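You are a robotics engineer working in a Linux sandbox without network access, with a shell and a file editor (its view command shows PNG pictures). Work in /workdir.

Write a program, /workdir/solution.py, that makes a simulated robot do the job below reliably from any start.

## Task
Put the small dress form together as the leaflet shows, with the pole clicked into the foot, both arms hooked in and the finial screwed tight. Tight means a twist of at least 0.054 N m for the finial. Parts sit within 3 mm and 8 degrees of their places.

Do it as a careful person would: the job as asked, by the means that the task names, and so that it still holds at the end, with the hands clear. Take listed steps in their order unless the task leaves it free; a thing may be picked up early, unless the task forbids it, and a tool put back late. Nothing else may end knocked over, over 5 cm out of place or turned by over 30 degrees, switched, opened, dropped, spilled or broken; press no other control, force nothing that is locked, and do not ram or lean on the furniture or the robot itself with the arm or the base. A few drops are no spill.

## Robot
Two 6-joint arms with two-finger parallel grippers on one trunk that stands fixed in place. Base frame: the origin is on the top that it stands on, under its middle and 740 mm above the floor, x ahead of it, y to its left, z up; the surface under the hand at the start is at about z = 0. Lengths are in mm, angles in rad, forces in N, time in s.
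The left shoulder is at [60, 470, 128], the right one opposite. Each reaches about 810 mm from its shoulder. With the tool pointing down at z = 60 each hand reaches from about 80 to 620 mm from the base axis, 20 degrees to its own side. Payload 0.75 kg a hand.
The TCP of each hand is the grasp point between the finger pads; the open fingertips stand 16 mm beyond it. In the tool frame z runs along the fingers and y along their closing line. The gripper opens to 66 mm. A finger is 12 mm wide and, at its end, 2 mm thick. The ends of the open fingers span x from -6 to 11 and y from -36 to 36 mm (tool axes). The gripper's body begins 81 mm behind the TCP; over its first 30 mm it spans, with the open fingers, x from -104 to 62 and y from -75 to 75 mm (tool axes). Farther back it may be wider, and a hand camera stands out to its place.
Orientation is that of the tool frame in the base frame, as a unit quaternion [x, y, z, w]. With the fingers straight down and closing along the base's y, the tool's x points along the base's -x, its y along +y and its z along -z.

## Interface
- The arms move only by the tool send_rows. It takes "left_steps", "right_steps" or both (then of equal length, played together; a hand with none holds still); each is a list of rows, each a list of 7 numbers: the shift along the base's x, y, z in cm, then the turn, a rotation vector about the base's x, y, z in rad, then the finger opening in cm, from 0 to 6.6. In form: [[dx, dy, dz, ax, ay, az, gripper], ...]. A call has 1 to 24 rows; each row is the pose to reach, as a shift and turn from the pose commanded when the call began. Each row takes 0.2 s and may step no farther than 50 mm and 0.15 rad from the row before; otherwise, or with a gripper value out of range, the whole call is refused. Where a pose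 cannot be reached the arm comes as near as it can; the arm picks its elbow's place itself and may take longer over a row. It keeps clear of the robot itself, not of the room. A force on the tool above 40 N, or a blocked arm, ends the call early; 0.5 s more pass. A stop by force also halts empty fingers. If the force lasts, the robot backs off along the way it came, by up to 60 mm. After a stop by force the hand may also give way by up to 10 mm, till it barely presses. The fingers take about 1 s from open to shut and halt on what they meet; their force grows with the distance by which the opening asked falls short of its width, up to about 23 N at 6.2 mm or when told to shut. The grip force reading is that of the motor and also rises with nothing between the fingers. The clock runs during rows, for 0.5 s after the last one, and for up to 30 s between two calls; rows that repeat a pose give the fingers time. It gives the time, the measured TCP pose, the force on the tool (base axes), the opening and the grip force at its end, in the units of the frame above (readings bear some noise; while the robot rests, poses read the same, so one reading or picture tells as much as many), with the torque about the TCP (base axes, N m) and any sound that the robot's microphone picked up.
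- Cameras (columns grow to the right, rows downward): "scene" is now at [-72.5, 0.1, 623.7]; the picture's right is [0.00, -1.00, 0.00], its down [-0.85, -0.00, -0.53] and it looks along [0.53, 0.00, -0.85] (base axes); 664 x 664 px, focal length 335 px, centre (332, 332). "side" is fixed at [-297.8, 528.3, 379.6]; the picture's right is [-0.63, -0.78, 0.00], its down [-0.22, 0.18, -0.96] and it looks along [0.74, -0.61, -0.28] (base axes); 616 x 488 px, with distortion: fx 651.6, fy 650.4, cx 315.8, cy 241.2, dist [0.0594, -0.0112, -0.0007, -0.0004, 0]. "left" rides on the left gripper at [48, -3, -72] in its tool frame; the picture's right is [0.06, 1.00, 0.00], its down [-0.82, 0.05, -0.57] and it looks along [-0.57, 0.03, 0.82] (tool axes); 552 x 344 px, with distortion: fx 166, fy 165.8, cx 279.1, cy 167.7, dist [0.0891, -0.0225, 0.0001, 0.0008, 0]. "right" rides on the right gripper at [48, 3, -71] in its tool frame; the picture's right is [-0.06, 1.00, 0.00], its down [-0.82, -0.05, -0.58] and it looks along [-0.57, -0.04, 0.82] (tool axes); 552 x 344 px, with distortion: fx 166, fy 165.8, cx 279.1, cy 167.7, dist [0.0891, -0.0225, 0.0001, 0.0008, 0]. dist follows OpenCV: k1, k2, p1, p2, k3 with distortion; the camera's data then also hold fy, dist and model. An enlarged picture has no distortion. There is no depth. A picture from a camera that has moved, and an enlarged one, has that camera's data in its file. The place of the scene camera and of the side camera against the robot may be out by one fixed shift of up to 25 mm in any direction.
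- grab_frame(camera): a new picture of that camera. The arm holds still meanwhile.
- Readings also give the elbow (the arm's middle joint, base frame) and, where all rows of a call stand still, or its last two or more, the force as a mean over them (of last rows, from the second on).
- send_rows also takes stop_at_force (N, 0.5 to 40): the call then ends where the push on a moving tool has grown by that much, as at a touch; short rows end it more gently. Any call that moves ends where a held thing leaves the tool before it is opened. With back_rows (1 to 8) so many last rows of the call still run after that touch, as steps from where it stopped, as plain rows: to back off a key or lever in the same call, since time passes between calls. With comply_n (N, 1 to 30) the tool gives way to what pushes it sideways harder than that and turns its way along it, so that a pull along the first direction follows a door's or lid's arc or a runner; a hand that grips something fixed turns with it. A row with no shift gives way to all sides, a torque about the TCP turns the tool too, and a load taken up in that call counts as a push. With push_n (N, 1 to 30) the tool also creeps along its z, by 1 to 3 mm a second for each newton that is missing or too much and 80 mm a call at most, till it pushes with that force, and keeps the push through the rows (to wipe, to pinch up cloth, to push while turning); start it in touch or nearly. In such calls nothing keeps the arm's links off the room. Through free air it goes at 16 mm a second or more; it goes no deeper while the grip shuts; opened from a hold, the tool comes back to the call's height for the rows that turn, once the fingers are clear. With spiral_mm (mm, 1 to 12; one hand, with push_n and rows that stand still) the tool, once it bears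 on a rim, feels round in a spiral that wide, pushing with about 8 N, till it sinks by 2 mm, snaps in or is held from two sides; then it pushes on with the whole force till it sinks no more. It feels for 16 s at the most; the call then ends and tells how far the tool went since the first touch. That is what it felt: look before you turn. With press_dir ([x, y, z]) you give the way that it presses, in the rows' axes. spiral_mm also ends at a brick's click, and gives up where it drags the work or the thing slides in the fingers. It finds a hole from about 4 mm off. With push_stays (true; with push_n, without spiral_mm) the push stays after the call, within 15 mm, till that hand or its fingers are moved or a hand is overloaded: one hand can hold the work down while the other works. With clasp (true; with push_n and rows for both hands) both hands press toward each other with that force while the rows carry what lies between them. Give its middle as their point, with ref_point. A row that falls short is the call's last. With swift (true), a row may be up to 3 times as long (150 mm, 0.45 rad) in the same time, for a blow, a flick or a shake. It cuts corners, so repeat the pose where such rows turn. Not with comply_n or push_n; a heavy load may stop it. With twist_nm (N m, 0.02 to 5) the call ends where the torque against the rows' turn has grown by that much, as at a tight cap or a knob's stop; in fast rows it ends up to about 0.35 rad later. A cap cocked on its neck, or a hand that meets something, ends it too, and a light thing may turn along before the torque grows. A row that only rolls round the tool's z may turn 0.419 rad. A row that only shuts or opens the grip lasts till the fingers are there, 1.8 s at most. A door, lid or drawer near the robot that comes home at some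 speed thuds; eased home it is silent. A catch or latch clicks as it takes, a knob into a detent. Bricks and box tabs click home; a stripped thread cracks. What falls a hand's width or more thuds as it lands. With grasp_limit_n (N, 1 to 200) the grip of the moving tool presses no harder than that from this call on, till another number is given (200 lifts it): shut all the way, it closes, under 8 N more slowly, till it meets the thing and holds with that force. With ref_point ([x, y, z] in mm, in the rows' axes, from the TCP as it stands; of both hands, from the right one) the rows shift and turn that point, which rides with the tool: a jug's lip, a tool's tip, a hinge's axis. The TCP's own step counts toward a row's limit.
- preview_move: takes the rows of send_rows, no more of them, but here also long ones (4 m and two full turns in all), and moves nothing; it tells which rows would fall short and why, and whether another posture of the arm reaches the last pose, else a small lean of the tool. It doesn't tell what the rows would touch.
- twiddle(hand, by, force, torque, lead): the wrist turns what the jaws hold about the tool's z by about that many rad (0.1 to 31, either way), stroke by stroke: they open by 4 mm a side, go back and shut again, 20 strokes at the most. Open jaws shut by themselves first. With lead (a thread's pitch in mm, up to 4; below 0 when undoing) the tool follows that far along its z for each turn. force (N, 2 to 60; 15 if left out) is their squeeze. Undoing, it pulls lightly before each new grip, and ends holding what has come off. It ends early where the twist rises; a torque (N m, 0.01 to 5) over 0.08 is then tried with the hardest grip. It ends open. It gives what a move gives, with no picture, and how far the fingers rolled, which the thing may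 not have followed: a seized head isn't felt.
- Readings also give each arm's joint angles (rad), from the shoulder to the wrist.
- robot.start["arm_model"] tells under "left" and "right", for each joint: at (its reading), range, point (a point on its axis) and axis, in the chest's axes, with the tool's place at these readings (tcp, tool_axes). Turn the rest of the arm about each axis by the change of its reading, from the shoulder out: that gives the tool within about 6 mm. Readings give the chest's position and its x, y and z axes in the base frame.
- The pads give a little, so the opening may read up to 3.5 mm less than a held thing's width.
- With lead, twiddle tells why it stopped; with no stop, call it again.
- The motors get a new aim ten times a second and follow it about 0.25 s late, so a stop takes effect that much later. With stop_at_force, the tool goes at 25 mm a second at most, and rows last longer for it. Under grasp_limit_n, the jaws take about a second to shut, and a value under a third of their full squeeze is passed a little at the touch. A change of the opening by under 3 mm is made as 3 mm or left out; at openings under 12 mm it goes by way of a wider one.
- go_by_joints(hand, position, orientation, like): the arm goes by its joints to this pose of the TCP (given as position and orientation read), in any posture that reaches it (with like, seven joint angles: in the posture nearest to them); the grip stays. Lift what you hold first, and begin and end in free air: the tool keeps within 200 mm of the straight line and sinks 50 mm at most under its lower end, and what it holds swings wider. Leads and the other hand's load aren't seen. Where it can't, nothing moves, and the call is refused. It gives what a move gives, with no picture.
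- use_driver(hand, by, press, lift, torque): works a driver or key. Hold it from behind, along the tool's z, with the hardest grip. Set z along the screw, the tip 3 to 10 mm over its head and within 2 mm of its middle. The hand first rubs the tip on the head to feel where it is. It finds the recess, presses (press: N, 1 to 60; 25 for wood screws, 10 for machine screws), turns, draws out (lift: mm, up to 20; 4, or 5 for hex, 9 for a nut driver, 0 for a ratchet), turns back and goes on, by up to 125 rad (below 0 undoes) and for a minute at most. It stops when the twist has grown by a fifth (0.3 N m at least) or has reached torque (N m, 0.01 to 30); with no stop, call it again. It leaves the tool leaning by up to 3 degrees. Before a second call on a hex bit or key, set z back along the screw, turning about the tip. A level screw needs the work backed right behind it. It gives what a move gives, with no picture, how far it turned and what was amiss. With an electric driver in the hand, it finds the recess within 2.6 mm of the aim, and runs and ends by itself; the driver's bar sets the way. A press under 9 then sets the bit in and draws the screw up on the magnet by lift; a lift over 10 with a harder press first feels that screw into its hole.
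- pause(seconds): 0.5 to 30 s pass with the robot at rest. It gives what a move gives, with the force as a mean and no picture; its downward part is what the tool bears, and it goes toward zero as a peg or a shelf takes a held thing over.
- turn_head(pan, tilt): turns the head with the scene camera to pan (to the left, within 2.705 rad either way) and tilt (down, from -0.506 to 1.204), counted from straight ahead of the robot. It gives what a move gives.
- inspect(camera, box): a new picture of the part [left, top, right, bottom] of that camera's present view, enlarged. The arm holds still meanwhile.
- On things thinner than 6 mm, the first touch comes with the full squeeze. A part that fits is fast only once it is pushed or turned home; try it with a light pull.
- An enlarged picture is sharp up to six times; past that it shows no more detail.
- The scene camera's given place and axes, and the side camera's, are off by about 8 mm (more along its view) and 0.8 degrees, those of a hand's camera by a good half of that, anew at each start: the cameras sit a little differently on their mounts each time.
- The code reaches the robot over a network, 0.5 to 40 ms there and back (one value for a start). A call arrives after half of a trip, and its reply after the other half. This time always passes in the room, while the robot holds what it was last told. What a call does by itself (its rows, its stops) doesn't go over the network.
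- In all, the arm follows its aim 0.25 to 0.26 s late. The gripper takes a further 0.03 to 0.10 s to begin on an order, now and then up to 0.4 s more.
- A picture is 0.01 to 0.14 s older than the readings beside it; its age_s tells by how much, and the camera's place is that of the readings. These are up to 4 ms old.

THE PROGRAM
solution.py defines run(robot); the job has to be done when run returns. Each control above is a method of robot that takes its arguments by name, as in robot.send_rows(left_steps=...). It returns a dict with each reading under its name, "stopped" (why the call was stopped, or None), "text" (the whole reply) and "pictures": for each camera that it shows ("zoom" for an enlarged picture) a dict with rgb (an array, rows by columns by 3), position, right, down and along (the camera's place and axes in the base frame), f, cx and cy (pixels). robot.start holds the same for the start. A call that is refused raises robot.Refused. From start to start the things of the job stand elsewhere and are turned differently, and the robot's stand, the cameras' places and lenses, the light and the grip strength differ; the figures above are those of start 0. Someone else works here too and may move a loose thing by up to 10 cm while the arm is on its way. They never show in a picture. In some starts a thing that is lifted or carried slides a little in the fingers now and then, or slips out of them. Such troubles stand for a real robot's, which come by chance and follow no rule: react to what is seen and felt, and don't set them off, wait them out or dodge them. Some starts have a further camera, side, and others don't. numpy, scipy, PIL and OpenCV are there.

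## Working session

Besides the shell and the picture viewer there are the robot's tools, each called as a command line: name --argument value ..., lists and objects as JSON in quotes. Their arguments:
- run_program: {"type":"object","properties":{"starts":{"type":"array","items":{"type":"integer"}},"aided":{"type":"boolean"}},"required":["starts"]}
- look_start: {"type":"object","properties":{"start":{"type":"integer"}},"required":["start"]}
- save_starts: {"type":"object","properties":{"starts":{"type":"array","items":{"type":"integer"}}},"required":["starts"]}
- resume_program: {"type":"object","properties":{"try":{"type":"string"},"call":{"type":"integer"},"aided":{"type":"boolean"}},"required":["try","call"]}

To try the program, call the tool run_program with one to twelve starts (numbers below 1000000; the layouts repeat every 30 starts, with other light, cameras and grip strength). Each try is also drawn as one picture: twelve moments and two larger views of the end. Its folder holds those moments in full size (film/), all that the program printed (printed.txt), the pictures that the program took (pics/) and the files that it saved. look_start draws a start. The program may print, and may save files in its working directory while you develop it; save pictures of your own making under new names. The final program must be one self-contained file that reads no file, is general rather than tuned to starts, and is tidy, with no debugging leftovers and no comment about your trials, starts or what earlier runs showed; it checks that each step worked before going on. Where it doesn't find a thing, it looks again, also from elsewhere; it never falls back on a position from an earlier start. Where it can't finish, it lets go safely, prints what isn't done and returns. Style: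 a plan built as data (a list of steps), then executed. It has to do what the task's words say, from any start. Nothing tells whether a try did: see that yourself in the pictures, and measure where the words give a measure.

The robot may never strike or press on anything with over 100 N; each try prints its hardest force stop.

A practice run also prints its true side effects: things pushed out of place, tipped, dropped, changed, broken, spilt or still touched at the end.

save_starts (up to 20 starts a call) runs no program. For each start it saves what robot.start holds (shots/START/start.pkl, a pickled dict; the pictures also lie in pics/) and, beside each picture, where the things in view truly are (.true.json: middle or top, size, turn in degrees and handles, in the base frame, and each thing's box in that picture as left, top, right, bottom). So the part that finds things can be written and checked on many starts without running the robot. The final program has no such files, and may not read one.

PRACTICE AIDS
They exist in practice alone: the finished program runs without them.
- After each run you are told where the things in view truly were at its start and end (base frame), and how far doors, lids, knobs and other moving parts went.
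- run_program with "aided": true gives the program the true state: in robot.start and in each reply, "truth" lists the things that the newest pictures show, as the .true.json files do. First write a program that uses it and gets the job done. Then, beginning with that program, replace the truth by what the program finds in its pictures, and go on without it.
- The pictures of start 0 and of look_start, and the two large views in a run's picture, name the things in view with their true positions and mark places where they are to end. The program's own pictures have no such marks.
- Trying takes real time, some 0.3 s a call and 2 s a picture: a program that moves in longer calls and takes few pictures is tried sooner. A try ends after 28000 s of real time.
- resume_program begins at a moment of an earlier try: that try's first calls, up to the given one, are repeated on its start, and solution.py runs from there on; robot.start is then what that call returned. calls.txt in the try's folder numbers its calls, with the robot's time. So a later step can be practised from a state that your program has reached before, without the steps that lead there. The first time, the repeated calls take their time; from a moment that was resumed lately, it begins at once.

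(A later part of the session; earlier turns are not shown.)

run_program --starts '[2,4,5,7,8,11,12,21]' --aided true

```text
start 2: the program ran to its end; ended at 1388 s after 1035 calls; force stops 0; side effects: none; picture: runs/031_start2/film.png
truly, at the start (base frame, mm): wooden stem middle [260.0, -171.0, 24.0], turned 175.0 degrees; hip block middle [316.0, 217.0, 28.0], turned -172.0 degrees; waist block middle [460.0, -206.0, 23.0], turned 63.0 degrees; chest block middle [399.0, -341.0, 26.0], turned 87.0 degrees; shoulder block middle [426.0, 246.0, 23.0], turned -131.0 degrees; neck block middle [118.0, -9.0, 11.0], turned 126.0 degrees; neck plate middle [499.0, 141.0, 14.0], turned 164.0 degrees; padded arm middle [280.0, -42.0, 17.0], turned 0.0 degrees; padded arm middle [466.0, -38.0, 17.0], turned -180.0 degrees; square pole middle [485.0, 95.0, 123.0], turned -90.0 degrees; finial middle [468.0, -319.0, 22.0], turned -131.0 degrees; dress form foot middle [380.0, -40.0, 32.0], turned -90.0 degrees; brown project board middle [470.0, -40.0, 19.0], turned -90.0 degrees; leaflet middle [634.0, -40.0, 142.0], turned -90.0 degrees
truly, at the end (base frame, mm): wooden stem middle [378.0, -35.0, 69.0], turned -98.0 degrees; hip block middle [378.0, -35.0, 103.0], turned 82.0 degrees; waist block middle [378.0, -35.0, 136.0], turned 82.0 degrees; chest block middle [377.0, -35.0, 166.0], turned 81.0 degrees; shoulder block middle [377.0, -35.0, 197.0], turned 81.0 degrees; neck block middle [378.0, -35.0, 221.0], turned 82.0 degrees; neck plate middle [377.0, -35.0, 237.0], turned 172.0 degrees; padded arm middle [384.0, 5.0, 163.0], turned 81.0 degrees; padded arm middle [370.0, -76.0, 163.0], turned -99.0 degrees; square pole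 middle [378.0, -35.0, 138.0], turned 172.0 degrees; finial middle [378.0, -35.0, 255.0], turned -139.0 degrees
0, -0.0, 0.0, 0.0] [-0.2, 0.7, 0.6]
[f91]line up 2 [0.7, -0.9, 2.4] 0.24
regard neck plate 0.99 [-1.0, 0.7, 0.9, 0.0, 0.1, -0.5] [0.8, 0.1, -0.3]
regard pole 0.85 [-0.3, -0.0, -0.0, -0.0, -0.0, -0.0] [0.8, 0.1, -0.3]
[f92]line up 3 [0.7, -0.9, -1.9] 0.54
sink 4 [-0.2, -0.1, 0.5, 0.1, -0.1, -0.1] [12.5, -18.3, 6.0]
regard neck plate 1.0 [0.6, 0.1, -0.3, -0.1, -0.1, -0.8] [0.2, 0.0, -0.1]
[f93]sits neck plate 0.96 [0.3, -0.2, -0.4, 0.1, 0.1, -0.3]
[f94]STATE p15 call 723
===== 15 set the finial on the pole call 723 cpu 82 real 1097
form 0 0.78 [1.0, -0.1, -0.1, 0.1, -0.0, 0.0]
plan finial [('right', 'goal', 27, [-0.0, 0.77, -0.64])]
spot finial 0.77 [1.0, -0.3, -0.9, 0.7, -0.5, 2.4] [-0.6, -0.1, -0.4]
[f95]spot finial 0.79 [-0.3, 0.2, 0.0, 1.2, 0.2, 0.0] [-0.8, 0.6, 0.2]
[f96]take finial opening 25.9 27.0
regard finial 0.94 [0.5, -0.6, 0.2, -1.9, 0.2, 0.1] [-0.3, 0.3, 0.4]
[f97]regard finial 0.93 [-1.0, -0.1, 0.5, 0.2, 0.3, -0.1] [0.7, 0.4, -0.0]
regard pole 0.93 [-0.9, 0.1, -0.0, -0.0, -0.0, 0.0] [0.7, 0.4, -0.0]
[f98]line up 0 [2.0, 0.7, -12.8] 0.27
regard finial 0.91 [-0.4, 0.3, 0.3, 0.1, -0.5, -0.5] [1.2, 0.4, -0.4]
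regard pole 0.82 [-0.3, -0.0, -0.0, 0.0, 0.0, 0.0] [1.2, 0.4, -0.4]
[f99]sink 1 [0.2, 0.1, 0.9, 0.1, 0.2, -0.4] [4.1, 2.7, 6.8]
regard finial 0.97 [-0.1, -0.0, -0.2, 0.2, 0.7, -0.1] [1.2, 0.1, -0.3]
[f100]sits finial 0.99 [0.5, 0.1, -0.8, 0.3, 0.2, 0.3]
[f101]STATE p16 call 761
===== 16 screw the finial tight call 761 cpu 84 real 1129
form 0 0.77 [1.1, -0.1, -0.1, 0.1, -0.0, 0.0]
spot finial 0.93 [-0.3, 0.1, -0.9, -0.1, 0.1, -1.1] [0.1, 1.6, -0.7]
[f102]spot finial 0.92 [0.1, 0.2, 0.0, -0.0, 0.2, -0.1] [0.1, 0.5, 0.3]
[f103]spot finial 0.99 [0.0, -0.2, -0.1, 0.2, -0.0, 0.6] [0.5, -0.4, 0.3]
[f104]spot finial 0.91 [0.1, 0.2, 0.0, 0.4, -0.5, -0.0] [0.2, 0.5, 0.7]
[f105]finial left 4.96
spot finial 1.0 [-0.1, 0.1, 0.1, -0.4, -0.1, 1.1] [0.4, -0.7, 0.8]
[f106]spot finial 0.95 [0.1, 0.1, 0.0, 0.6, 0.3, -0.0] [0.2, 0.4, 0.4]
[f107]finial left 2.82
spot finial 0.98 [0.2, -0.7, 0.1, -0.7, -0.0, 0.3] [0.5, -0.6, 0.8]
[f108]spot finial 0.96 [0.2, 0.0, 0.0, 0.5, 0.1, -0.0] [0.4, 0.1, 0.3]
[f109]finial left 0.71
twist 13 0.03
spot finial 1.0 [-0.1, -0.2, -0.5, -0.6, -0.1, 0.3] [0.8, -0.8, -0.3]
[f110]spot finial 0.98 [0.2, 0.1, -0.0, 0.5, -0.1, 0.0] [0.4, 0.4, -0.1]
[f111]finial left -0.51
twist 13 0.14
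STATE p17 call 1030
===== 17 check the form call 1030 cpu 86 real 1720
form 0 0.79 [-3.4, 4.9, -0.0, 0.1, -0.0, -8.5]
STATE p18 call 1035
DONE 1035 1726

start 4: the program ran to its end; ended at 1378 s after 968 calls; force stops 0; side effects: none; picture: runs/031_start4/film.png
truly, at the start (base frame, mm): wooden stem middle [314.0, -144.0, 24.0], turned 104.0 degrees; hip block middle [296.0, 212.0, 28.0], turned 121.0 degrees; waist block middle [417.0, -158.0, 23.0], turned 14.0 degrees; chest block middle [429.0, -261.0, 26.0], turned 126.0 degrees; shoulder block middle [421.0, 258.0, 23.0], turned 53.0 degrees; neck block middle [119.0, 51.0, 11.0], turned -153.0 degrees; neck plate middle [501.0, -161.0, 14.0], turned 98.0 degrees; padded arm middle [280.0, -42.0, 17.0], turned 0.0 degrees; padded arm middle [466.0, -38.0, 17.0], turned -180.0 degrees; square pole middle [485.0, 95.0, 123.0], turned -90.0 degrees; finial middle [395.0, 82.0, 22.0], turned 19.0 degrees; dress form foot middle [380.0, -40.0, 32.0], turned -90.0 degrees; brown project board middle [470.0, -40.0, 19.0], turned -90.0 degrees; leaflet middle [634.0, -40.0, 142.0], turned -90.0 degrees
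truly, at the end (base frame, mm): wooden stem middle [379.0, -37.0, 69.0], turned 176.0 degrees; hip block middle [379.0, -38.0, 103.0], turned 87.0 degrees; waist block middle [379.0, -37.0, 136.0], turned 85.0 degrees; chest block middle [379.0, -37.0, 166.0], turned 86.0 degrees; shoulder block middle [379.0, -37.0, 197.0], turned -93.0 degrees; neck block middle [379.0, -37.0, 221.0], turned -94.0 degrees; neck plate middle [379.0, -37.0, 237.0], turned 84.0 degrees; padded arm middle [382.0, 4.0, 163.0], turned 87.0 degrees; padded arm middle [377.0, -78.0, 163.0], turned -93.0 degrees; square pole middle [379.0, -37.0, 138.0], turned 176.0 degrees; finial middle [379.0, -37.0, 255.0], turned 23.0 degrees
ard pole 0.89 [-0.1, -0.0, -0.0, -0.0, -0.0, -0.0] [0.9, 0.8, -0.6]
[f76]sink -5 [-0.0, 0.2, 0.4, -0.3, 0.1, 0.1] [1.6, 1.4, 5.5]
regard neck plate 0.94 [0.5, -0.0, -0.3, -0.4, 0.3, -0.1] [0.2, 0.3, -0.2]
[f77]sits neck plate 0.94 [0.8, 0.3, -0.4, 0.0, 0.0, -2.6]
[f78]STATE p15 call 637
===== 15 set the finial on the pole call 637 cpu 79 real 1034
form 0 0.79 [0.5, 0.3, -0.0, -0.0, 0.1, -0.2]
plan finial [('left', 'goal', 27, [-0.01, -0.77, -0.64])]
spot finial 0.87 [0.2, -0.4, -0.1, -0.9, 0.2, -0.3] [-0.0, -0.7, 0.0]
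[f79]spot finial 0.97 [0.1, -0.1, 0.0, 0.8, -0.3, 0.1] [0.2, -0.2, 0.4]
[f80]take finial opening 25.6 27.0
regard finial 0.96 [0.2, 1.1, -0.1, -0.1, -1.3, 0.3] [0.2, -0.8, 0.2]
[f81]regard finial 0.97 [0.1, 0.1, 0.5, 0.7, 1.2, 0.4] [-0.0, -1.0, -0.5]
regard pole 0.97 [-0.5, -0.0, -0.0, 0.0, -0.0, 0.0] [-0.0, -1.0, -0.5]
[f82]line up 0 [0.4, -2.8, -15.0] 0.81
regard finial 0.98 [-0.2, 0.2, -0.1, -0.2, 0.1, 0.1] [0.2, -1.3, -0.4]
regard pole 0.92 [-0.1, 0.0, -0.0, 0.0, -0.0, 0.0] [0.2, -1.3, -0.4]
[f83]line up 1 [0.3, -0.9, -1.6] 0.36
regard finial 0.99 [-0.0, 0.1, -0.2, -0.1, -0.1, -0.0] [0.2, -1.4, -0.2]
regard pole 0.9 [-0.0, -0.1, -0.0, -0.0, -0.0, -0.0] [0.2, -1.4, -0.2]
[f84]sink 0 [0.1, 0.1, 0.9, -0.0, 0.1, -0.0] [13.8, -15.6, 8.4]
regard finial 0.99 [0.1, 0.0, 0.0, 0.5, 0.1, -0.1] [0.0, -1.2, -0.3]
[f85]sits finial 0.96 [0.3, -0.0, -0.6, -0.1, 0.2, 0.3]
[f86]STATE p16 call 684
===== 16 screw the finial tight call 684 cpu 81 real 1073
form 0 0.78 [0.7, 0.1, -0.1, -0.0, 0.0, -0.0]
spot finial 0.89 [-0.3, -0.1, -0.7, -0.3, -0.0, -1.1] [-0.2, 1.1, -0.5]
[f87]spot finial 0.92 [0.0, 0.2, 0.0, 0.6, -0.1, -0.2] [0.0, 0.5, 0.2]
[f88]spot finial 0.97 [0.2, -0.2, -0.2, -0.3, -0.0, -0.2] [0.2, 0.1, -0.2]
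[f89]spot finial 0.92 [-0.1, 0.3, 0.0, 0.6, 0.0, 0.0] [-0.3, 0.8, 0.3]
[f90]finial left 5.18
spot finial 1.0 [0.2, -0.3, 0.0, -0.5, 0.2, 1.5] [-0.0, -0.0, -0.1]
[f91]spot finial 0.93 [-0.0, 0.2, 0.0, 0.3, -0.2, 0.0] [-0.1, 0.6, 0.0]
[f92]finial left 2.96
spot finial 1.0 [0.1, 0.2, -0.1, -0.4, 0.3, 0.3] [0.1, 0.1, -0.2]
[f93]spot finial 0.86 [-0.1, 0.2, 0.0, 0.3, -0.2, -0.0] [-0.2, 0.5, 0.3]
[f94]finial left 0.65
twist 13 0.04
spot finial 1.0 [-0.7, 0.5, -0.5, -0.3, 0.6, -0.6] [0.3, 0.1, -0.4]
[f95]spot finial 0.87 [0.0, 0.1, -0.0, -0.1, -0.5, -0.2] [0.1, 0.3, -0.1]
[f96]finial left -0.49
twist 13 0.16
STATE p17 call 963
===== 17 check the form call 963 cpu 83 real 1590
form 0 0.78 [-1.8, 3.0, -0.1, -0.0, 0.0, -3.8]
STATE p18 call 968
DONE 968 1597

start 5: the program ran to its end; ended at 874 s after 763 calls; force stops 0; side effects: none; picture: runs/031_start5/film.png
truly, at the start (base frame, mm): wooden stem middle [214.0, -106.0, 24.0], turned -54.0 degrees; hip block middle [220.0, 269.0, 28.0], turned 21.0 degrees; waist block middle [452.0, -261.0, 23.0], turned -152.0 degrees; chest block middle [349.0, -147.0, 26.0], turned 21.0 degrees; shoulder block middle [352.0, 315.0, 23.0], turned 135.0 degrees; neck block middle [52.0, 114.0, 11.0], turned -164.0 degrees; neck plate middle [327.0, 227.0, 14.0], turned 68.0 degrees; padded arm middle [230.0, 8.0, 17.0], turned 0.0 degrees; padded arm middle [416.0, 12.0, 17.0], turned -180.0 degrees; square pole middle [435.0, 145.0, 123.0], turned -90.0 degrees; finial middle [284.0, -305.0, 22.0], turned -43.0 degrees; dress form foot middle [330.0, 10.0, 32.0], turned -90.0 degrees; brown project board middle [420.0, 10.0, 19.0], turned -90.0 degrees; leaflet middle [584.0, 10.0, 142.0], turned -90.0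 degrees
truly, at the end (base frame, mm): wooden stem middle [330.0, 9.0, 69.0], turned -92.0 degrees; hip block middle [330.0, 10.0, 103.0], turned -91.0 degrees; waist block middle [330.0, 10.0, 136.0], turned -91.0 degrees; chest block middle [330.0, 9.0, 166.0], turned 89.0 degrees; shoulder block middle [454.0, 32.0, 23.0], turned -122.0 degrees; neck block middle [52.0, 114.0, 11.0], turned -164.0 degrees; neck plate middle [327.0, 227.0, 14.0], turned 68.0 degrees; padded arm middle [230.0, 8.0, 17.0], turned 0.0 degrees; padded arm middle [416.0, 12.0, 17.0], turned -179.0 degrees; square pole middle [330.0, 10.0, 138.0], turned 179.0 degrees; finial middle [284.0, -305.0, 22.0], turned -43.0 degrees
4, 22, 23], 0, -122), ('neck blo', [-278, 104, 11], 0, -164), ('neck pla', [-3, 217, 14], 0, 68), ('padded a', [-100, -2, 17], 88, 0), ('padded a', [86, 2, 17], 88, -179), ('square p', [0, 0, 138], 0, 179), ('finial', [-46, -315, 22], 0, -43), ('dress fo', [0, 0, 32], 0, -91), ('brown pr', [90, 0, 19], 0, -90)]
STATE t729 call 729
board [0.3, 0.2, 0.0, 0.0, 0.0, -0.0]
form 0 0.83 [-0.0, 0.0, -0.0, 0.0, 0.1, 0.0]
slide on the shoulder block: no grip brings the shoulder block to its place
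TROUBLE in slide on the shoulder block call 739
[('wooden s', [0, -1, 69], 0, -92), ('hip bloc', [0, 0, 103], 0, -91), ('waist bl', [0, 0, 136], 0, -91), ('chest bl', [0, -1, 166], 0, 89), ('shoulder', [124, 22, 23], 0, -122), ('neck blo', [-278, 104, 11], 0, -164), ('neck pla', [-3, 217, 14], 0, 68), ('padded a', [-100, -2, 17], 88, 0), ('padded a', [86, 2, 17], 88, -179), ('square p', [0, 0, 138], 0, 179), ('finial', [-46, -315, 22], 0, -43), ('dress fo', [0, 0, 32], 0, -91), ('brown pr', [90, 0, 19], 0, -90)]
STATE t739 call 739
board [0.3, 0.2, 0.0, 0.0, 0.0, -0.0]
form 0 0.83 [0.0, -0.0, -0.0, 0.0, 0.1, -0.0]
slide on the shoulder block: no grip brings the shoulder block to its place
TROUBLE in slide on the shoulder block call 749
[('wooden s', [0, -1, 69], 0, -92), ('hip bloc', [0, 0, 103], 0, -91), ('waist bl', [0, 0, 136], 0, -91), ('chest bl', [0, -1, 166], 0, 89), ('shoulder', [124, 22, 23], 0, -122), ('neck blo', [-278, 104, 11], 0, -164), ('neck pla', [-3, 217, 14], 0, 68), ('padded a', [-100, -2, 17], 88, 0), ('padded a', [86, 2, 17], 88, -179), ('square p', [0, 0, 138], 0, 179), ('finial', [-46, -315, 22], 0, -43), ('dress fo', [0, 0, 32], 0, -91), ('brown pr', [90, 0, 19], 0, -90)]
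STATE t749 call 749
board [0.3, 0.2, 0.0, 0.0, 0.0, -0.0]
form 0 0.83 [-0.0, 0.0, -0.0, 0.0, 0.1, -0.0]
slide on the shoulder block: no grip brings the shoulder block to its place
TROUBLE in slide on the shoulder block call 759
[('wooden s', [0, -1, 69], 0, -92), ('hip bloc', [0, 0, 103], 0, -91), ('waist bl', [0, 0, 136], 0, -91), ('chest bl', [0, -1, 166], 0, 89), ('shoulder', [124, 22, 23], 0, -122), ('neck blo', [-278, 104, 11], 0, -164), ('neck pla', [-3, 217, 14], 0, 68), ('padded a', [-100, -2, 17], 88, 0), ('padded a', [86, 2, 17], 88, -179), ('square p', [0, 0, 138], 0, 179), ('finial', [-46, -315, 22], 0, -43), ('dress fo', [0, 0, 32], 0, -91), ('brown pr', [90, 0, 19], 0, -90)]
STATE t759 call 759
board [0.3, 0.2, 0.0, 0.0, 0.0, -0.0]
GAVE UP slide on the shoulder block

start 7: the program ran to its end; ended at 1274 s after 861 calls; force stops 0; side effects: none; picture: runs/031_start7/film.png
truly, at the start (base frame, mm): wooden stem middle [276.0, -53.0, 24.0], turned -175.0 degrees; hip block middle [390.0, 320.0, 28.0], turned 6.0 degrees; waist block middle [475.0, -160.0, 23.0], turned -102.0 degrees; chest block middle [351.0, -207.0, 26.0], turned 113.0 degrees; shoulder block middle [370.0, 185.0, 23.0], turned -6.0 degrees; neck block middle [224.0, 229.0, 20.0], turned 9.0 degrees; neck plate middle [451.0, -61.0, 14.0], turned 175.0 degrees; padded arm middle [280.0, 58.0, 17.0], turned 0.0 degrees; padded arm middle [466.0, 62.0, 17.0], turned -180.0 degrees; square pole middle [485.0, 195.0, 123.0], turned -90.0 degrees; finial middle [466.0, -255.0, 22.0], turned -61.0 degrees; dress form foot middle [380.0, 60.0, 32.0], turned -90.0 degrees; brown project board middle [470.0, 60.0, 19.0], turned -90.0 degrees; leaflet middle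 [634.0, 60.0, 142.0], turned -90.0 degrees
truly, at the end (base frame, mm): wooden stem middle [381.0, 60.0, 69.0], turned -90.0 degrees; hip block middle [381.0, 60.0, 103.0], turned -90.0 degrees; waist block middle [381.0, 60.0, 136.0], turned -90.0 degrees; chest block middle [381.0, 60.0, 166.0], turned 91.0 degrees; shoulder block middle [381.0, 60.0, 197.0], turned -88.0 degrees; neck block middle [380.0, 60.0, 221.0], turned -88.0 degrees; neck plate middle [381.0, 60.0, 236.0], turned -180.0 degrees; padded arm middle [380.0, 101.0, 163.0], turned 92.0 degrees; padded arm middle [383.0, 19.0, 163.0], turned -88.0 degrees; square pole middle [381.0, 60.0, 138.0], turned -179.0 degrees; finial middle [381.0, 60.0, 255.0], turned -69.0 degrees
 -0.0, 0.0] [-0.0, -0.1, 0.5]
[f73]line up 0 [-0.9, 1.2, -12.6] 0.38
regard neck plate 0.96 [-0.1, 0.1, 0.1, 0.1, 0.1, 0.7] [0.1, 0.2, 0.4]
regard pole 0.83 [0.0, 0.1, 0.0, 0.0, -0.0, 0.0] [0.1, 0.2, 0.4]
[f74]sink 5 [0.5, 0.3, 4.1, 0.1, -0.3, -0.0] [15.3, 17.3, 6.5]
sink -3 [0.8, 1.3, 0.0, 0.6, -0.1, -0.2] [11.9, 10.5, 9.6]
regard neck plate 0.96 [0.1, -0.1, 0.0, -0.8, 0.0, -0.0] [0.0, 0.2, 0.3]
[f75]sits neck plate 0.95 [0.7, 0.1, -0.0, 0.0, 0.0, 0.1]
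[f76]STATE p15 call 622
===== 15 set the finial on the pole call 622 cpu 67 real 986
form 0 0.8 [0.4, 0.0, -0.0, -0.0, 0.1, -0.6]
plan finial [('right', 'goal', 27, [-0.0, 0.82, -0.57])]
spot finial 0.83 [0.5, 0.1, -0.4, 1.3, 0.5, 2.0] [-0.6, -1.7, 0.9]
[f77]spot finial 0.92 [-0.0, 0.1, 0.0, 1.7, -0.9, -0.1] [-0.1, 0.2, 0.6]
[f78]take finial opening 26.0 27.0
regard finial 0.94 [-0.2, -0.7, -0.3, -3.6, 0.7, 1.8] [0.1, 0.4, 0.4]
[f79]regard finial 0.94 [0.0, 0.2, 0.6, 0.2, -0.6, 0.8] [0.1, 0.1, -0.1]
regard pole 0.95 [-0.5, -0.1, -0.0, 0.0, 0.0, 0.0] [0.1, 0.1, -0.1]
[f80]line up 0 [0.8, 0.2, -12.0] 0.43
regard finial 0.93 [0.2, 0.0, -0.4, 1.5, -0.6, 0.1] [-0.0, 1.2, 0.4]
regard pole 0.71 [0.7, 0.2, 0.0, -0.0, 0.0, 0.0] [-0.0, 1.2, 0.4]
[f81]line up 1 [0.8, 0.4, 1.8] 0.38
regard finial 0.95 [0.0, 0.2, 0.0, 0.3, -0.3, 0.6] [0.1, 1.1, 0.4]
regard pole 0.67 [-0.7, -0.0, 0.0, -0.0, 0.0, 0.0] [0.1, 1.1, 0.4]
[f82]sink -2 [0.2, 0.5, -0.4, 0.2, -0.3, 0.2] [15.4, 17.6, 7.5]
regard finial 0.96 [-0.1, -0.4, 0.0, 0.4, 0.5, -0.3] [0.1, 0.6, 0.2]
[f83]sits finial 0.97 [0.2, -0.2, -0.4, 0.1, -0.1, -0.4]
[f84]STATE p16 call 669
===== 16 screw the finial tight call 669 cpu 69 real 1030
form 0 0.78 [0.8, -0.1, -0.1, -0.0, 0.1, 0.0]
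spot finial 0.97 [-0.6, -0.1, -0.4, -0.0, 0.4, 0.5] [0.3, 0.2, -0.2]
[f85]spot finial 0.99 [0.1, 0.0, -0.0, -0.1, -0.2, 0.0] [0.3, 0.1, -0.2]
[f86]spot finial 0.94 [-0.0, -0.1, 0.0, 0.0, -0.6, -0.1] [-0.4, -0.3, -0.3]
[f87]spot finial 0.99 [0.1, 0.1, -0.0, -0.1, 0.2, 0.0] [0.2, 0.3, -0.1]
[f88]finial left 5.58
spot finial 0.97 [-0.1, -0.0, 0.1, 1.0, -0.3, -1.4] [-0.2, -0.4, -0.4]
[f89]spot finial 0.99 [0.1, 0.0, -0.0, -0.8, 0.2, -0.0] [0.2, 0.1, -0.2]
[f90]finial left 3.41
spot finial 0.95 [-0.0, -0.2, -0.0, 0.5, -0.2, -0.1] [-0.4, -0.2, -0.4]
[f91]spot finial 1.0 [0.1, 0.1, -0.0, -0.6, 0.1, -0.0] [0.2, 0.2, -0.1]
[f92]finial left 1.12
twist 13 0.14
STATE p17 call 856
===== 17 check the form call 856 cpu 70 real 1527
form 0 0.75 [-0.2, -0.2, -0.0, -0.0, 0.1, -0.2]
STATE p18 call 861
DONE 861 1532

start 8: the program ran to its end; ended at 740 s after 677 calls; force stops 0; side effects: none; picture: runs/031_start8/film.png
truly, at the start (base frame, mm): wooden stem middle [175.0, -114.0, 24.0], turned -46.0 degrees; hip block middle [139.0, 161.0, 28.0], turned 36.0 degrees; waist block middle [314.0, -296.0, 23.0], turned 64.0 degrees; chest block middle [147.0, -251.0, 26.0], turned -16.0 degrees; shoulder block middle [273.0, 214.0, 23.0], turned 99.0 degrees; neck block middle [-14.0, 100.0, 11.0], turned -74.0 degrees; neck plate middle [282.0, 313.0, 14.0], turned -27.0 degrees; padded arm middle [130.0, 8.0, 17.0], turned 0.0 degrees; padded arm middle [316.0, 12.0, 17.0], turned -180.0 degrees; square pole middle [335.0, 145.0, 123.0], turned -90.0 degrees; finial middle [354.0, -160.0, 22.0], turned -25.0 degrees; leaflet middle [484.0, 10.0, 142.0], turned -90.0 degrees; brown project board middle [320.0, 10.0, 19.0], turned -90.0 degrees; dress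 form foot middle [230.0, 10.0, 32.0], turned -90.0 degrees
truly, at the end (base frame, mm): wooden stem middle [233.0, 10.0, 69.0], turned -86.0 degrees; hip block middle [233.0, 10.0, 103.0], turned 94.0 degrees; waist block middle [233.0, 11.0, 136.0], turned 93.0 degrees; chest block middle [233.0, 11.0, 166.0], turned 93.0 degrees; shoulder block middle [233.0, 11.0, 197.0], turned 98.0 degrees; neck block middle [-14.0, 100.0, 11.0], turned -74.0 degrees; neck plate middle [282.0, 314.0, 14.0], turned -27.0 degrees; padded arm middle [131.0, 9.0, 17.0], turned 0.0 degrees; padded arm middle [234.0, -270.0, 17.0], turned -91.0 degrees; square pole middle [233.0, 11.0, 138.0], turned -177.0 degrees; finial middle [354.0, -159.0, 22.0], turned -25.0 degrees
er', [3, 1, 197], 0, 98), ('neck blo', [-244, 90, 11], 0, -74), ('neck pla', [52, 304, 14], 0, -27), ('padded a', [-99, -1, 17], 88, 0), ('padded a', [7, -402, 328], 49, -104), ('square p', [3, 1, 138], 0, -177), ('finial', [124, -169, 22], 0, -25), ('brown pr', [90, 1, 19], 0, -90), ('dress fo', [3, 1, 32], 1, -87)]
STATE t630 call 630
board [-0.2, -0.7, 0.0, 0.0, 0.0, 0.0]
form 0 0.74 [0.0, -0.0, -0.0, -0.0, 0.1, 0.1]
hook in the first arm: no grip brings the padded arm to its place
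TROUBLE in hook in the first arm call 639
[('wooden s', [3, 0, 69], 0, -86), ('hip bloc', [3, 0, 103], 0, 94), ('waist bl', [3, 1, 136], 0, 93), ('chest bl', [3, 1, 166], 0, 93), ('shoulder', [3, 1, 197], 0, 98), ('neck blo', [-244, 90, 11], 0, -74), ('neck pla', [52, 304, 14], 0, -27), ('padded a', [-99, -1, 17], 88, 0), ('padded a', [6, -402, 328], 49, -103), ('square p', [3, 1, 138], 0, -177), ('finial', [124, -169, 22], 0, -25), ('brown pr', [90, 1, 19], 0, -90), ('dress fo', [3, 1, 32], 1, -87)]
STATE t639 call 639
board [-0.2, -0.7, 0.0, 0.0, 0.0, 0.0]
form 0 0.74 [-0.0, -0.0, -0.0, -0.0, 0.1, -0.0]
hook in the first arm: no grip brings the padded arm to its place
TROUBLE in hook in the first arm call 648
[('wooden s', [3, 0, 69], 0, -86), ('hip bloc', [3, 0, 103], 0, 94), ('waist bl', [3, 1, 136], 0, 93), ('chest bl', [3, 1, 166], 0, 93), ('shoulder', [3, 1, 197], 0, 98), ('neck blo', [-244, 90, 11], 0, -74), ('neck pla', [52, 304, 14], 0, -27), ('padded a', [-99, -1, 17], 88, 0), ('padded a', [6, -402, 328], 49, -103), ('square p', [3, 1, 138], 0, -177), ('finial', [124, -169, 22], 0, -25), ('brown pr', [90, 1, 19], 0, -90), ('dress fo', [3, 1, 32], 1, -87)]
STATE t648 call 648
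board [-0.2, -0.7, 0.0, 0.0, 0.0, 0.0]
form 0 0.75 [0.0, 0.0, -0.0, -0.0, 0.1, 0.0]
hook in the first arm: no grip brings the padded arm to its place
TROUBLE in hook in the first arm call 657
[('wooden s', [3, 0, 69], 0, -86), ('hip bloc', [3, 0, 103], 0, 94), ('waist bl', [3, 1, 136], 0, 93), ('chest bl', [3, 1, 166], 0, 93), ('shoulder', [3, 1, 197], 0, 98), ('neck blo', [-244, 90, 11], 0, -74), ('neck pla', [52, 304, 14], 0, -27), ('padded a', [-99, -1, 17], 88, 0), ('padded a', [6, -402, 329], 49, -103), ('square p', [3, 1, 138], 0, -177), ('finial', [124, -169, 22], 0, -25), ('brown pr', [90, 1, 19], 0, -90), ('dress fo', [3, 1, 32], 1, -87)]
STATE t657 call 657
board [-0.2, -0.7, 0.0, 0.0, 0.0, 0.0]
GAVE UP hook in the first arm
sink -17 [1.7, 0.9, -15.3, 0.3, -0.4, 0.0] [2.7, -1.9, 9.0]

start 11: the program ran to its end; ended at 1455 s after 1291 calls; force stops 0; side effects: none; picture: runs/031_start11/film.png
truly, at the start (base frame, mm): wooden stem middle [170.0, -115.0, 24.0], turned -90.0 degrees; hip block middle [135.0, 291.0, 28.0], turned 133.0 degrees; waist block middle [341.0, -151.0, 23.0], turned 0.0 degrees; chest block middle [253.0, -257.0, 26.0], turned 35.0 degrees; shoulder block middle [376.0, 227.0, 23.0], turned 170.0 degrees; neck block middle [142.0, 109.0, 20.0], turned -161.0 degrees; neck plate middle [301.0, 110.0, 14.0], turned -167.0 degrees; padded arm middle [180.0, 8.0, 17.0], turned 0.0 degrees; padded arm middle [366.0, 12.0, 17.0], turned -180.0 degrees; square pole middle [385.0, 145.0, 123.0], turned -90.0 degrees; finial middle [226.0, 136.0, 22.0], turned -42.0 degrees; dress form foot middle [280.0, 10.0, 32.0], turned -90.0 degrees; brown project board middle [370.0, 10.0, 19.0], turned -90.0 degrees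; leaflet middle [534.0, 10.0, 142.0], turned -90.0 degrees
truly, at the end (base frame, mm): wooden stem middle [170.0, -115.0, 24.0], turned -90.0 degrees; hip block middle [135.0, 291.0, 28.0], turned 133.0 degrees; waist block middle [341.0, -151.0, 23.0], turned 0.0 degrees; chest block middle [253.0, -257.0, 26.0], turned 35.0 degrees; shoulder block middle [376.0, 227.0, 23.0], turned 170.0 degrees; neck block middle [142.0, 109.0, 20.0], turned -161.0 degrees; neck plate middle [301.0, 110.0, 14.0], turned -167.0 degrees; padded arm middle [180.0, 8.0, 17.0], turned 0.0 degrees; padded arm middle [366.0, 12.0, 17.0], turned -180.0 degrees; square pole middle [384.0, 3.0, 85.0], turned -101.0 degrees; finial middle [226.0, 136.0, 22.0], turned -42.0 degrees
9, -2.5, 0.0]
standing pole 0.26 [2.8, 0.2, -0.0, 2.8, 1.8, 0.0]
standing pole 0.53 [2.2, 2.5, 0.0, 3.9, -2.1, -0.0]
standing pole 0.27 [-0.9, -2.0, 0.0, 3.4, -1.8, -0.0]
standing pole 0.52 [2.1, 2.5, 0.0, 3.9, -2.3, 0.0]
standing pole 0.29 [3.0, -0.5, -0.0, 2.6, 1.7, -0.0]
standing pole 0.52 [2.2, 2.5, 0.0, 3.9, -2.4, 0.0]
standing pole 0.29 [3.0, -0.5, -0.0, 2.6, 1.7, -0.0]
standing pole 0.52 [2.2, 2.5, 0.0, 3.9, -2.4, 0.0]
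set the pole into the foot: the pole is not to be found
TROUBLE in set the pole into the foot call 1096
[('wooden s', [-110, -125, 24], 0, -90), ('hip bloc', [-145, 281, 28], 0, 133), ('waist bl', [61, -161, 23], 0, 0), ('chest bl', [-27, -267, 26], 0, 35), ('shoulder', [96, 217, 23], 0, 170), ('neck blo', [-138, 99, 20], 0, -161), ('neck pla', [21, 100, 14], 0, -167), ('padded a', [-100, -2, 17], 88, 0), ('padded a', [86, 2, 17], 88, -180), ('square p', [104, -7, 85], 76, -101), ('finial', [-54, 126, 22], 0, -42), ('dress fo', [0, 0, 32], 0, -90), ('brown pr', [90, 0, 19], 0, -90)]
STATE t1096 call 1096
board [0.0, -0.0, 0.0, 0.0, 0.0, -0.0]
form 0 0.83 [0.0, -0.0, -0.1, 0.0, -0.1, 0.0]
sits pole 0.15 [0.1, 0.1, 0.3, 0.5, 1.1, 0.0]
[f23]sits pole 0.15 [0.0, 0.1, 0.0, 0.5, 0.5, 0.0]
[f24]standing pole 0.29 [3.0, -0.5, -0.0, 2.6, 1.7, -0.0]
standing pole 0.51 [2.2, 2.5, 0.0, 3.9, -2.5, 0.0]
standing pole 0.33 [2.9, -2.7, -0.0, 3.1, 3.9, -0.0]
standing pole 0.52 [2.2, 2.5, 0.0, 3.9, -2.0, -0.0]
standing pole 0.27 [2.9, -0.4, 0.0, 2.6, 1.7, -0.0]
standing pole 0.51 [2.2, 2.5, 0.0, 3.9, -2.4, 0.0]
standing pole 0.29 [2.8, -2.3, -0.0, 3.2, 4.0, -0.0]
standing pole 0.52 [2.2, 2.5, 0.0, 4.0, -1.1, 0.0]
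found 2 pole 0.75 [46.3, -8.3, 38.7] 78.18
plan pole [('left', 'goal', 9, [0.01, -0.94, -0.34])]
spot pole 0.37 [0.2, 0.3, -0.3, 2.2, -0.1, 1.0] [-0.1, 0.4, -0.8]
[f25]set the pole into the foot: the pole is not where it was
TROUBLE in set the pole into the foot call 1285
[('wooden s', [-110, -125, 24], 0, -90), ('hip bloc', [-145, 281, 28], 0, 133), ('waist bl', [61, -161, 23], 0, 0), ('chest bl', [-27, -267, 26], 0, 35), ('shoulder', [96, 217, 23], 0, 170), ('neck blo', [-138, 99, 20], 0, -161), ('neck pla', [21, 100, 14], 0, -167), ('padded a', [-100, -2, 17], 88, 0), ('padded a', [86, 2, 17], 88, -180), ('square p', [104, -7, 85], 76, -101), ('finial', [-54, 126, 22], 0, -42), ('dress fo', [0, 0, 32], 0, -90), ('brown pr', [90, 0, 19], 0, -90)]
STATE t1285 call 1285
board [0.0, -0.0, 0.0, 0.0, 0.0, -0.0]
GAVE UP set the pole into the foot

start 12: the program ran to its end; ended at 1338 s after 922 calls; force stops 0; side effects: none; picture: runs/031_start12/film.png
truly, at the start (base frame, mm): wooden stem middle [212.0, -94.0, 24.0], turned -77.0 degrees; hip block middle [238.0, 329.0, 28.0], turned 136.0 degrees; waist block middle [437.0, -143.0, 23.0], turned 105.0 degrees; chest block middle [331.0, -176.0, 26.0], turned -63.0 degrees; shoulder block middle [373.0, 304.0, 23.0], turned -97.0 degrees; neck block middle [154.0, 203.0, 18.0], turned 39.0 degrees; neck plate middle [383.0, 129.0, 14.0], turned -125.0 degrees; padded arm middle [230.0, 8.0, 17.0], turned 0.0 degrees; padded arm middle [416.0, 12.0, 17.0], turned -180.0 degrees; square pole middle [435.0, 145.0, 123.0], turned -90.0 degrees; finial middle [237.0, -205.0, 22.0], turned 88.0 degrees; dress form foot middle [330.0, 10.0, 32.0], turned -90.0 degrees; brown project board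 middle [420.0, 10.0, 19.0], turned -90.0 degrees; leaflet middle [584.0, 10.0, 142.0], turned -90.0 degrees
truly, at the end (base frame, mm): wooden stem middle [331.0, 10.0, 69.0], turned 0.0 degrees; hip block middle [331.0, 9.0, 103.0], turned -90.0 degrees; waist block middle [331.0, 10.0, 136.0], turned -91.0 degrees; chest block middle [331.0, 10.0, 166.0], turned -91.0 degrees; shoulder block middle [331.0, 9.0, 197.0], turned 90.0 degrees; neck block middle [331.0, 9.0, 221.0], turned 89.0 degrees; neck plate middle [331.0, 10.0, 237.0], turned 0.0 degrees; padded arm middle [331.0, 51.0, 163.0], turned 90.0 degrees; padded arm middle [331.0, -32.0, 163.0], turned -90.0 degrees; square pole middle [331.0, 10.0, 138.0], turned 179.0 degrees; finial middle [331.0, 10.0, 255.0], turned 60.0 degrees
.2, -0.1, -0.0, -0.1] [0.1, -0.7, 0.1]
[f83]regard neck plate 0.81 [-0.5, 0.6, -0.4, -0.1, 0.2, -0.4] [1.4, -0.3, 0.1]
regard pole 0.83 [-0.8, 0.1, -0.0, 0.0, -0.0, -0.0] [1.4, -0.3, 0.1]
[f84]line up 0 [-1.3, -0.6, -13.1] 0.77
regard neck plate 0.79 [0.7, 0.0, -0.8, 0.2, -0.0, -0.3] [0.7, -0.3, 0.9]
regard pole 0.66 [0.4, -0.0, 0.0, -0.0, 0.0, -0.0] [0.7, -0.3, 0.9]
[f85]sink 3 [0.4, 0.3, 3.2, -0.5, -0.1, -0.1] [3.4, -6.3, 7.4]
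sink -3 [1.0, -0.1, -1.2, -0.4, -0.6, -0.2] [4.7, -12.6, 15.4]
regard neck plate 0.98 [0.3, -0.1, 0.7, 0.4, 0.7, -0.7] [0.1, -0.0, 0.3]
[f86]sits neck plate 0.98 [0.3, 0.1, -0.1, 0.0, 0.2, -1.1]
[f87]STATE p15 call 702
===== 15 set the finial on the pole call 702 cpu 115 real 1117
form 0 0.77 [0.7, -0.0, -0.1, 0.0, 0.1, -0.1]
plan finial [('right', 'goal', 27, [-0.01, 0.77, -0.64])]
spot finial 0.77 [0.2, -0.0, -0.3, -0.2, -0.6, 1.7] [-0.3, 1.0, -0.1]
[f88]spot finial 0.83 [-0.1, 0.2, -0.0, 0.2, 0.2, -0.2] [-0.1, 0.6, -0.0]
[f89]take finial opening 25.8 27.0
regard finial 0.94 [0.2, -0.7, 0.3, 0.1, 0.3, 0.2] [-0.1, 0.6, 0.1]
[f90]regard finial 0.95 [-0.7, -0.2, 1.1, 0.2, -0.5, 0.2] [1.0, 1.1, -1.1]
regard pole 0.91 [-1.1, -0.0, -0.0, -0.0, -0.0, 0.0] [1.0, 1.1, -1.1]
[f91]line up 0 [-0.6, 0.2, -11.6] 0.3
regard finial 0.9 [-0.1, -0.1, -0.3, -0.6, 0.1, 0.1] [1.0, 1.3, -1.0]
regard pole 0.85 [-0.2, -0.2, -0.0, 0.0, -0.0, -0.0] [1.0, 1.3, -1.0]
[f92]sink 2 [0.1, -0.1, 0.5, -0.1, -0.1, 0.2] [12.7, 13.7, 6.9]
regard finial 0.94 [0.3, 0.2, -0.6, -0.4, 1.1, 1.0] [0.5, 0.7, -0.4]
[f93]sits finial 0.88 [0.9, 0.2, -0.7, 0.1, 0.2, 0.8]
[f94]STATE p16 call 738
===== 16 screw the finial tight call 738 cpu 116 real 1151
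form 0 0.77 [1.3, 0.2, -0.1, 0.0, 0.1, -0.1]
spot finial 0.99 [-0.2, -0.1, -0.7, -0.3, 0.5, -0.1] [0.7, -0.1, 0.3]
[f95]spot finial 0.99 [0.2, -0.1, 0.0, 0.1, -0.5, 0.2] [0.6, -0.2, 0.2]
[f96]spot finial 0.98 [-0.1, 0.2, -0.0, 0.9, -0.1, 0.5] [0.2, -0.7, 0.4]
[f97]spot finial 0.99 [0.1, -0.0, 0.0, -0.3, -0.1, 0.2] [0.2, -0.1, 0.6]
[f98]finial left 5.22
spot finial 0.93 [-0.0, -0.1, 0.1, 0.1, -0.2, 0.7] [0.3, -1.1, 0.1]
[f99]spot finial 1.0 [0.3, -0.0, 0.0, -0.4, 0.2, 0.2] [0.6, -0.0, 0.5]
[f100]finial left 3.1
spot finial 0.95 [-0.3, -0.2, 0.1, 0.3, 0.5, -0.3] [0.3, -0.8, 0.2]
[f101]spot finial 1.0 [0.2, 0.0, 0.0, -0.5, -0.1, 0.1] [0.6, 0.0, 0.1]
[f102]finial left 0.94
twist 13 0.13
STATE p17 call 916
===== 17 check the form call 916 cpu 118 real 1585
form 0 0.79 [0.4, -0.4, -0.1, 0.0, 0.1, -0.3]
STATE p18 call 922
DONE 922 1592

start 21: the program ran to its end; ended at 1482 s after 1036 calls; force stops 1, the hardest at 40 N; side effects: none; picture: runs/031_start21/film.png
truly, at the start (base frame, mm): wooden stem middle [212.0, -110.0, 24.0], turned -176.0 degrees; hip block middle [101.0, 266.0, 27.0], turned 150.0 degrees; waist block middle [369.0, -295.0, 23.0], turned 27.0 degrees; chest block middle [188.0, -193.0, 26.0], turned -36.0 degrees; shoulder block middle [327.0, 230.0, 23.0], turned -101.0 degrees; neck block middle [120.0, 183.0, 20.0], turned 6.0 degrees; neck plate middle [355.0, -174.0, 14.0], turned 127.0 degrees; padded arm middle [180.0, 8.0, 17.0], turned 0.0 degrees; padded arm middle [366.0, 12.0, 17.0], turned -180.0 degrees; square pole middle [385.0, 145.0, 123.0], turned -90.0 degrees; finial middle [343.0, 141.0, 22.0], turned 175.0 degrees; dress form foot middle [280.0, 10.0, 32.0], turned -90.0 degrees; brown project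 board middle [370.0, 10.0, 19.0], turned -90.0 degrees; leaflet middle [534.0, 10.0, 142.0], turned -90.0 degrees
truly, at the end (base frame, mm): wooden stem middle [281.0, 9.0, 69.0], turned 180.0 degrees; hip block middle [281.0, 9.0, 103.0], turned -90.0 degrees; waist block middle [280.0, 9.0, 136.0], turned -91.0 degrees; chest block middle [280.0, 9.0, 166.0], turned 89.0 degrees; shoulder block middle [280.0, 9.0, 197.0], turned -91.0 degrees; neck block middle [280.0, 9.0, 221.0], turned -91.0 degrees; neck plate middle [280.0, 9.0, 237.0], turned -89.0 degrees; padded arm middle [280.0, -33.0, 163.0], turned -91.0 degrees; padded arm middle [282.0, 50.0, 163.0], turned 89.0 degrees; square pole middle [280.0, 9.0, 138.0], turned -91.0 degrees; finial middle [280.0, 9.0, 255.0], turned 111.0 degrees
e up 0 [0.6, -0.7, 0.8] 0.43
regard neck plate 0.95 [0.5, 0.1, -0.3, 0.2, 0.1, -0.8] [-0.2, 0.3, 0.4]
regard pole 1.0 [-0.1, 0.4, -0.0, -0.0, -0.0, 0.0] [-0.2, 0.3, 0.4]
[f95]line up 1 [-0.7, 0.7, 1.1] 0.47
regard neck plate 0.94 [-0.0, -0.3, 0.4, -0.2, -0.0, 0.9] [0.1, 0.1, 0.1]
regard pole 0.92 [0.3, -0.5, -0.0, 0.0, -0.0, -0.0] [0.1, 0.1, 0.1]
[f96]sink 2 [-0.9, 0.4, 4.7, 0.5, -0.2, 0.0] [3.6, 5.7, 7.2]
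sink -3 [-0.8, 0.5, 0.2, 0.5, -0.3, 0.2] [3.1, 2.2, 7.9]
regard neck plate 0.98 [0.4, 0.3, -0.5, 0.2, -0.1, 3.1] [-0.6, 0.5, 0.4]
[f97]sits neck plate 0.97 [-0.1, 0.9, -0.8, 0.0, -0.1, -0.2]
[f98]STATE p15 call 786
===== 15 set the finial on the pole call 786 cpu 96 real 1206
form 0 0.77 [-0.1, 0.9, -0.0, 0.0, -0.1, -0.1]
plan finial [('left', 'goal', 27, [-0.0, -0.82, -0.57])]
spot finial 0.86 [0.5, -0.5, 0.1, -1.4, -1.5, 0.3] [-0.3, -0.5, -0.1]
[f99]spot finial 0.98 [-0.1, -0.1, -0.0, 0.6, 1.0, 0.1] [-0.2, -0.3, -0.4]
[f100]take finial opening 25.7 27.0
regard finial 0.98 [-0.6, 0.9, 0.3, 1.4, 1.7, 0.3] [0.2, -0.6, 0.1]
[f101]regard finial 1.0 [-1.0, -0.2, 0.5, -0.6, 0.0, 0.4] [0.4, -0.6, -0.4]
regard pole 0.82 [-0.9, 0.1, -0.0, -0.0, -0.0, -0.0] [0.4, -0.6, -0.4]
[f102]line up 0 [2.7, 0.3, -13.0] 0.53
regard finial 1.0 [-0.3, 0.1, 0.0, -0.1, 0.3, 0.3] [0.6, -0.8, -0.5]
regard pole 0.85 [-0.1, 0.0, -0.0, -0.0, 0.0, -0.0] [0.6, -0.8, -0.5]
[f103]sink -1 [-0.0, -0.5, 0.3, -0.3, 0.1, 0.2] [3.9, -1.3, 10.2]
regard finial 1.0 [0.0, -0.0, -0.3, 0.8, 0.3, 0.8] [0.6, -0.3, -0.2]
[f104]sits finial 1.0 [0.3, -0.2, -0.5, 0.2, 0.4, -0.2]
[f105]STATE p16 call 826
===== 16 screw the finial tight call 826 cpu 98 real 1243
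form 0 0.77 [1.1, -0.2, -0.1, 0.0, -0.1, -0.1]
spot finial 0.98 [-0.8, -0.0, -0.4, -0.1, 0.7, 0.3] [0.4, 0.2, 0.0]
[f106]spot finial 0.99 [0.2, -0.1, 0.0, -0.3, -0.5, -0.2] [0.4, -0.2, 0.2]
[f107]spot finial 0.98 [-0.1, -0.0, -0.1, -0.4, -0.4, -0.5] [-0.1, -0.2, 0.1]
[f108]spot finial 1.0 [0.2, -0.0, 0.0, 0.2, -0.1, -0.3] [0.4, -0.0, 0.2]
[f109]finial left 5.53
spot finial 0.98 [-0.2, 0.1, -0.0, 0.4, 0.2, -1.6] [0.0, -0.1, 0.2]
[f110]spot finial 1.0 [0.2, -0.0, 0.0, -0.0, -0.0, -0.1] [0.4, -0.1, 0.3]
[f111]finial left 3.28
spot finial 0.99 [-0.2, -0.0, 0.0, 0.4, -0.0, 0.6] [-0.2, -0.3, -0.0]
[f112]spot finial 1.0 [0.1, 0.0, 0.0, -0.4, 0.2, -0.1] [0.3, 0.1, 0.1]
[f113]finial left 1.08
twist 13 0.12
STATE p17 call 1031
===== 17 check the form call 1031 cpu 100 real 1746
form 0 0.77 [0.1, -0.2, -0.1, 0.0, -0.1, -0.5]
STATE p18 call 1036
DONE 1036 1752
```

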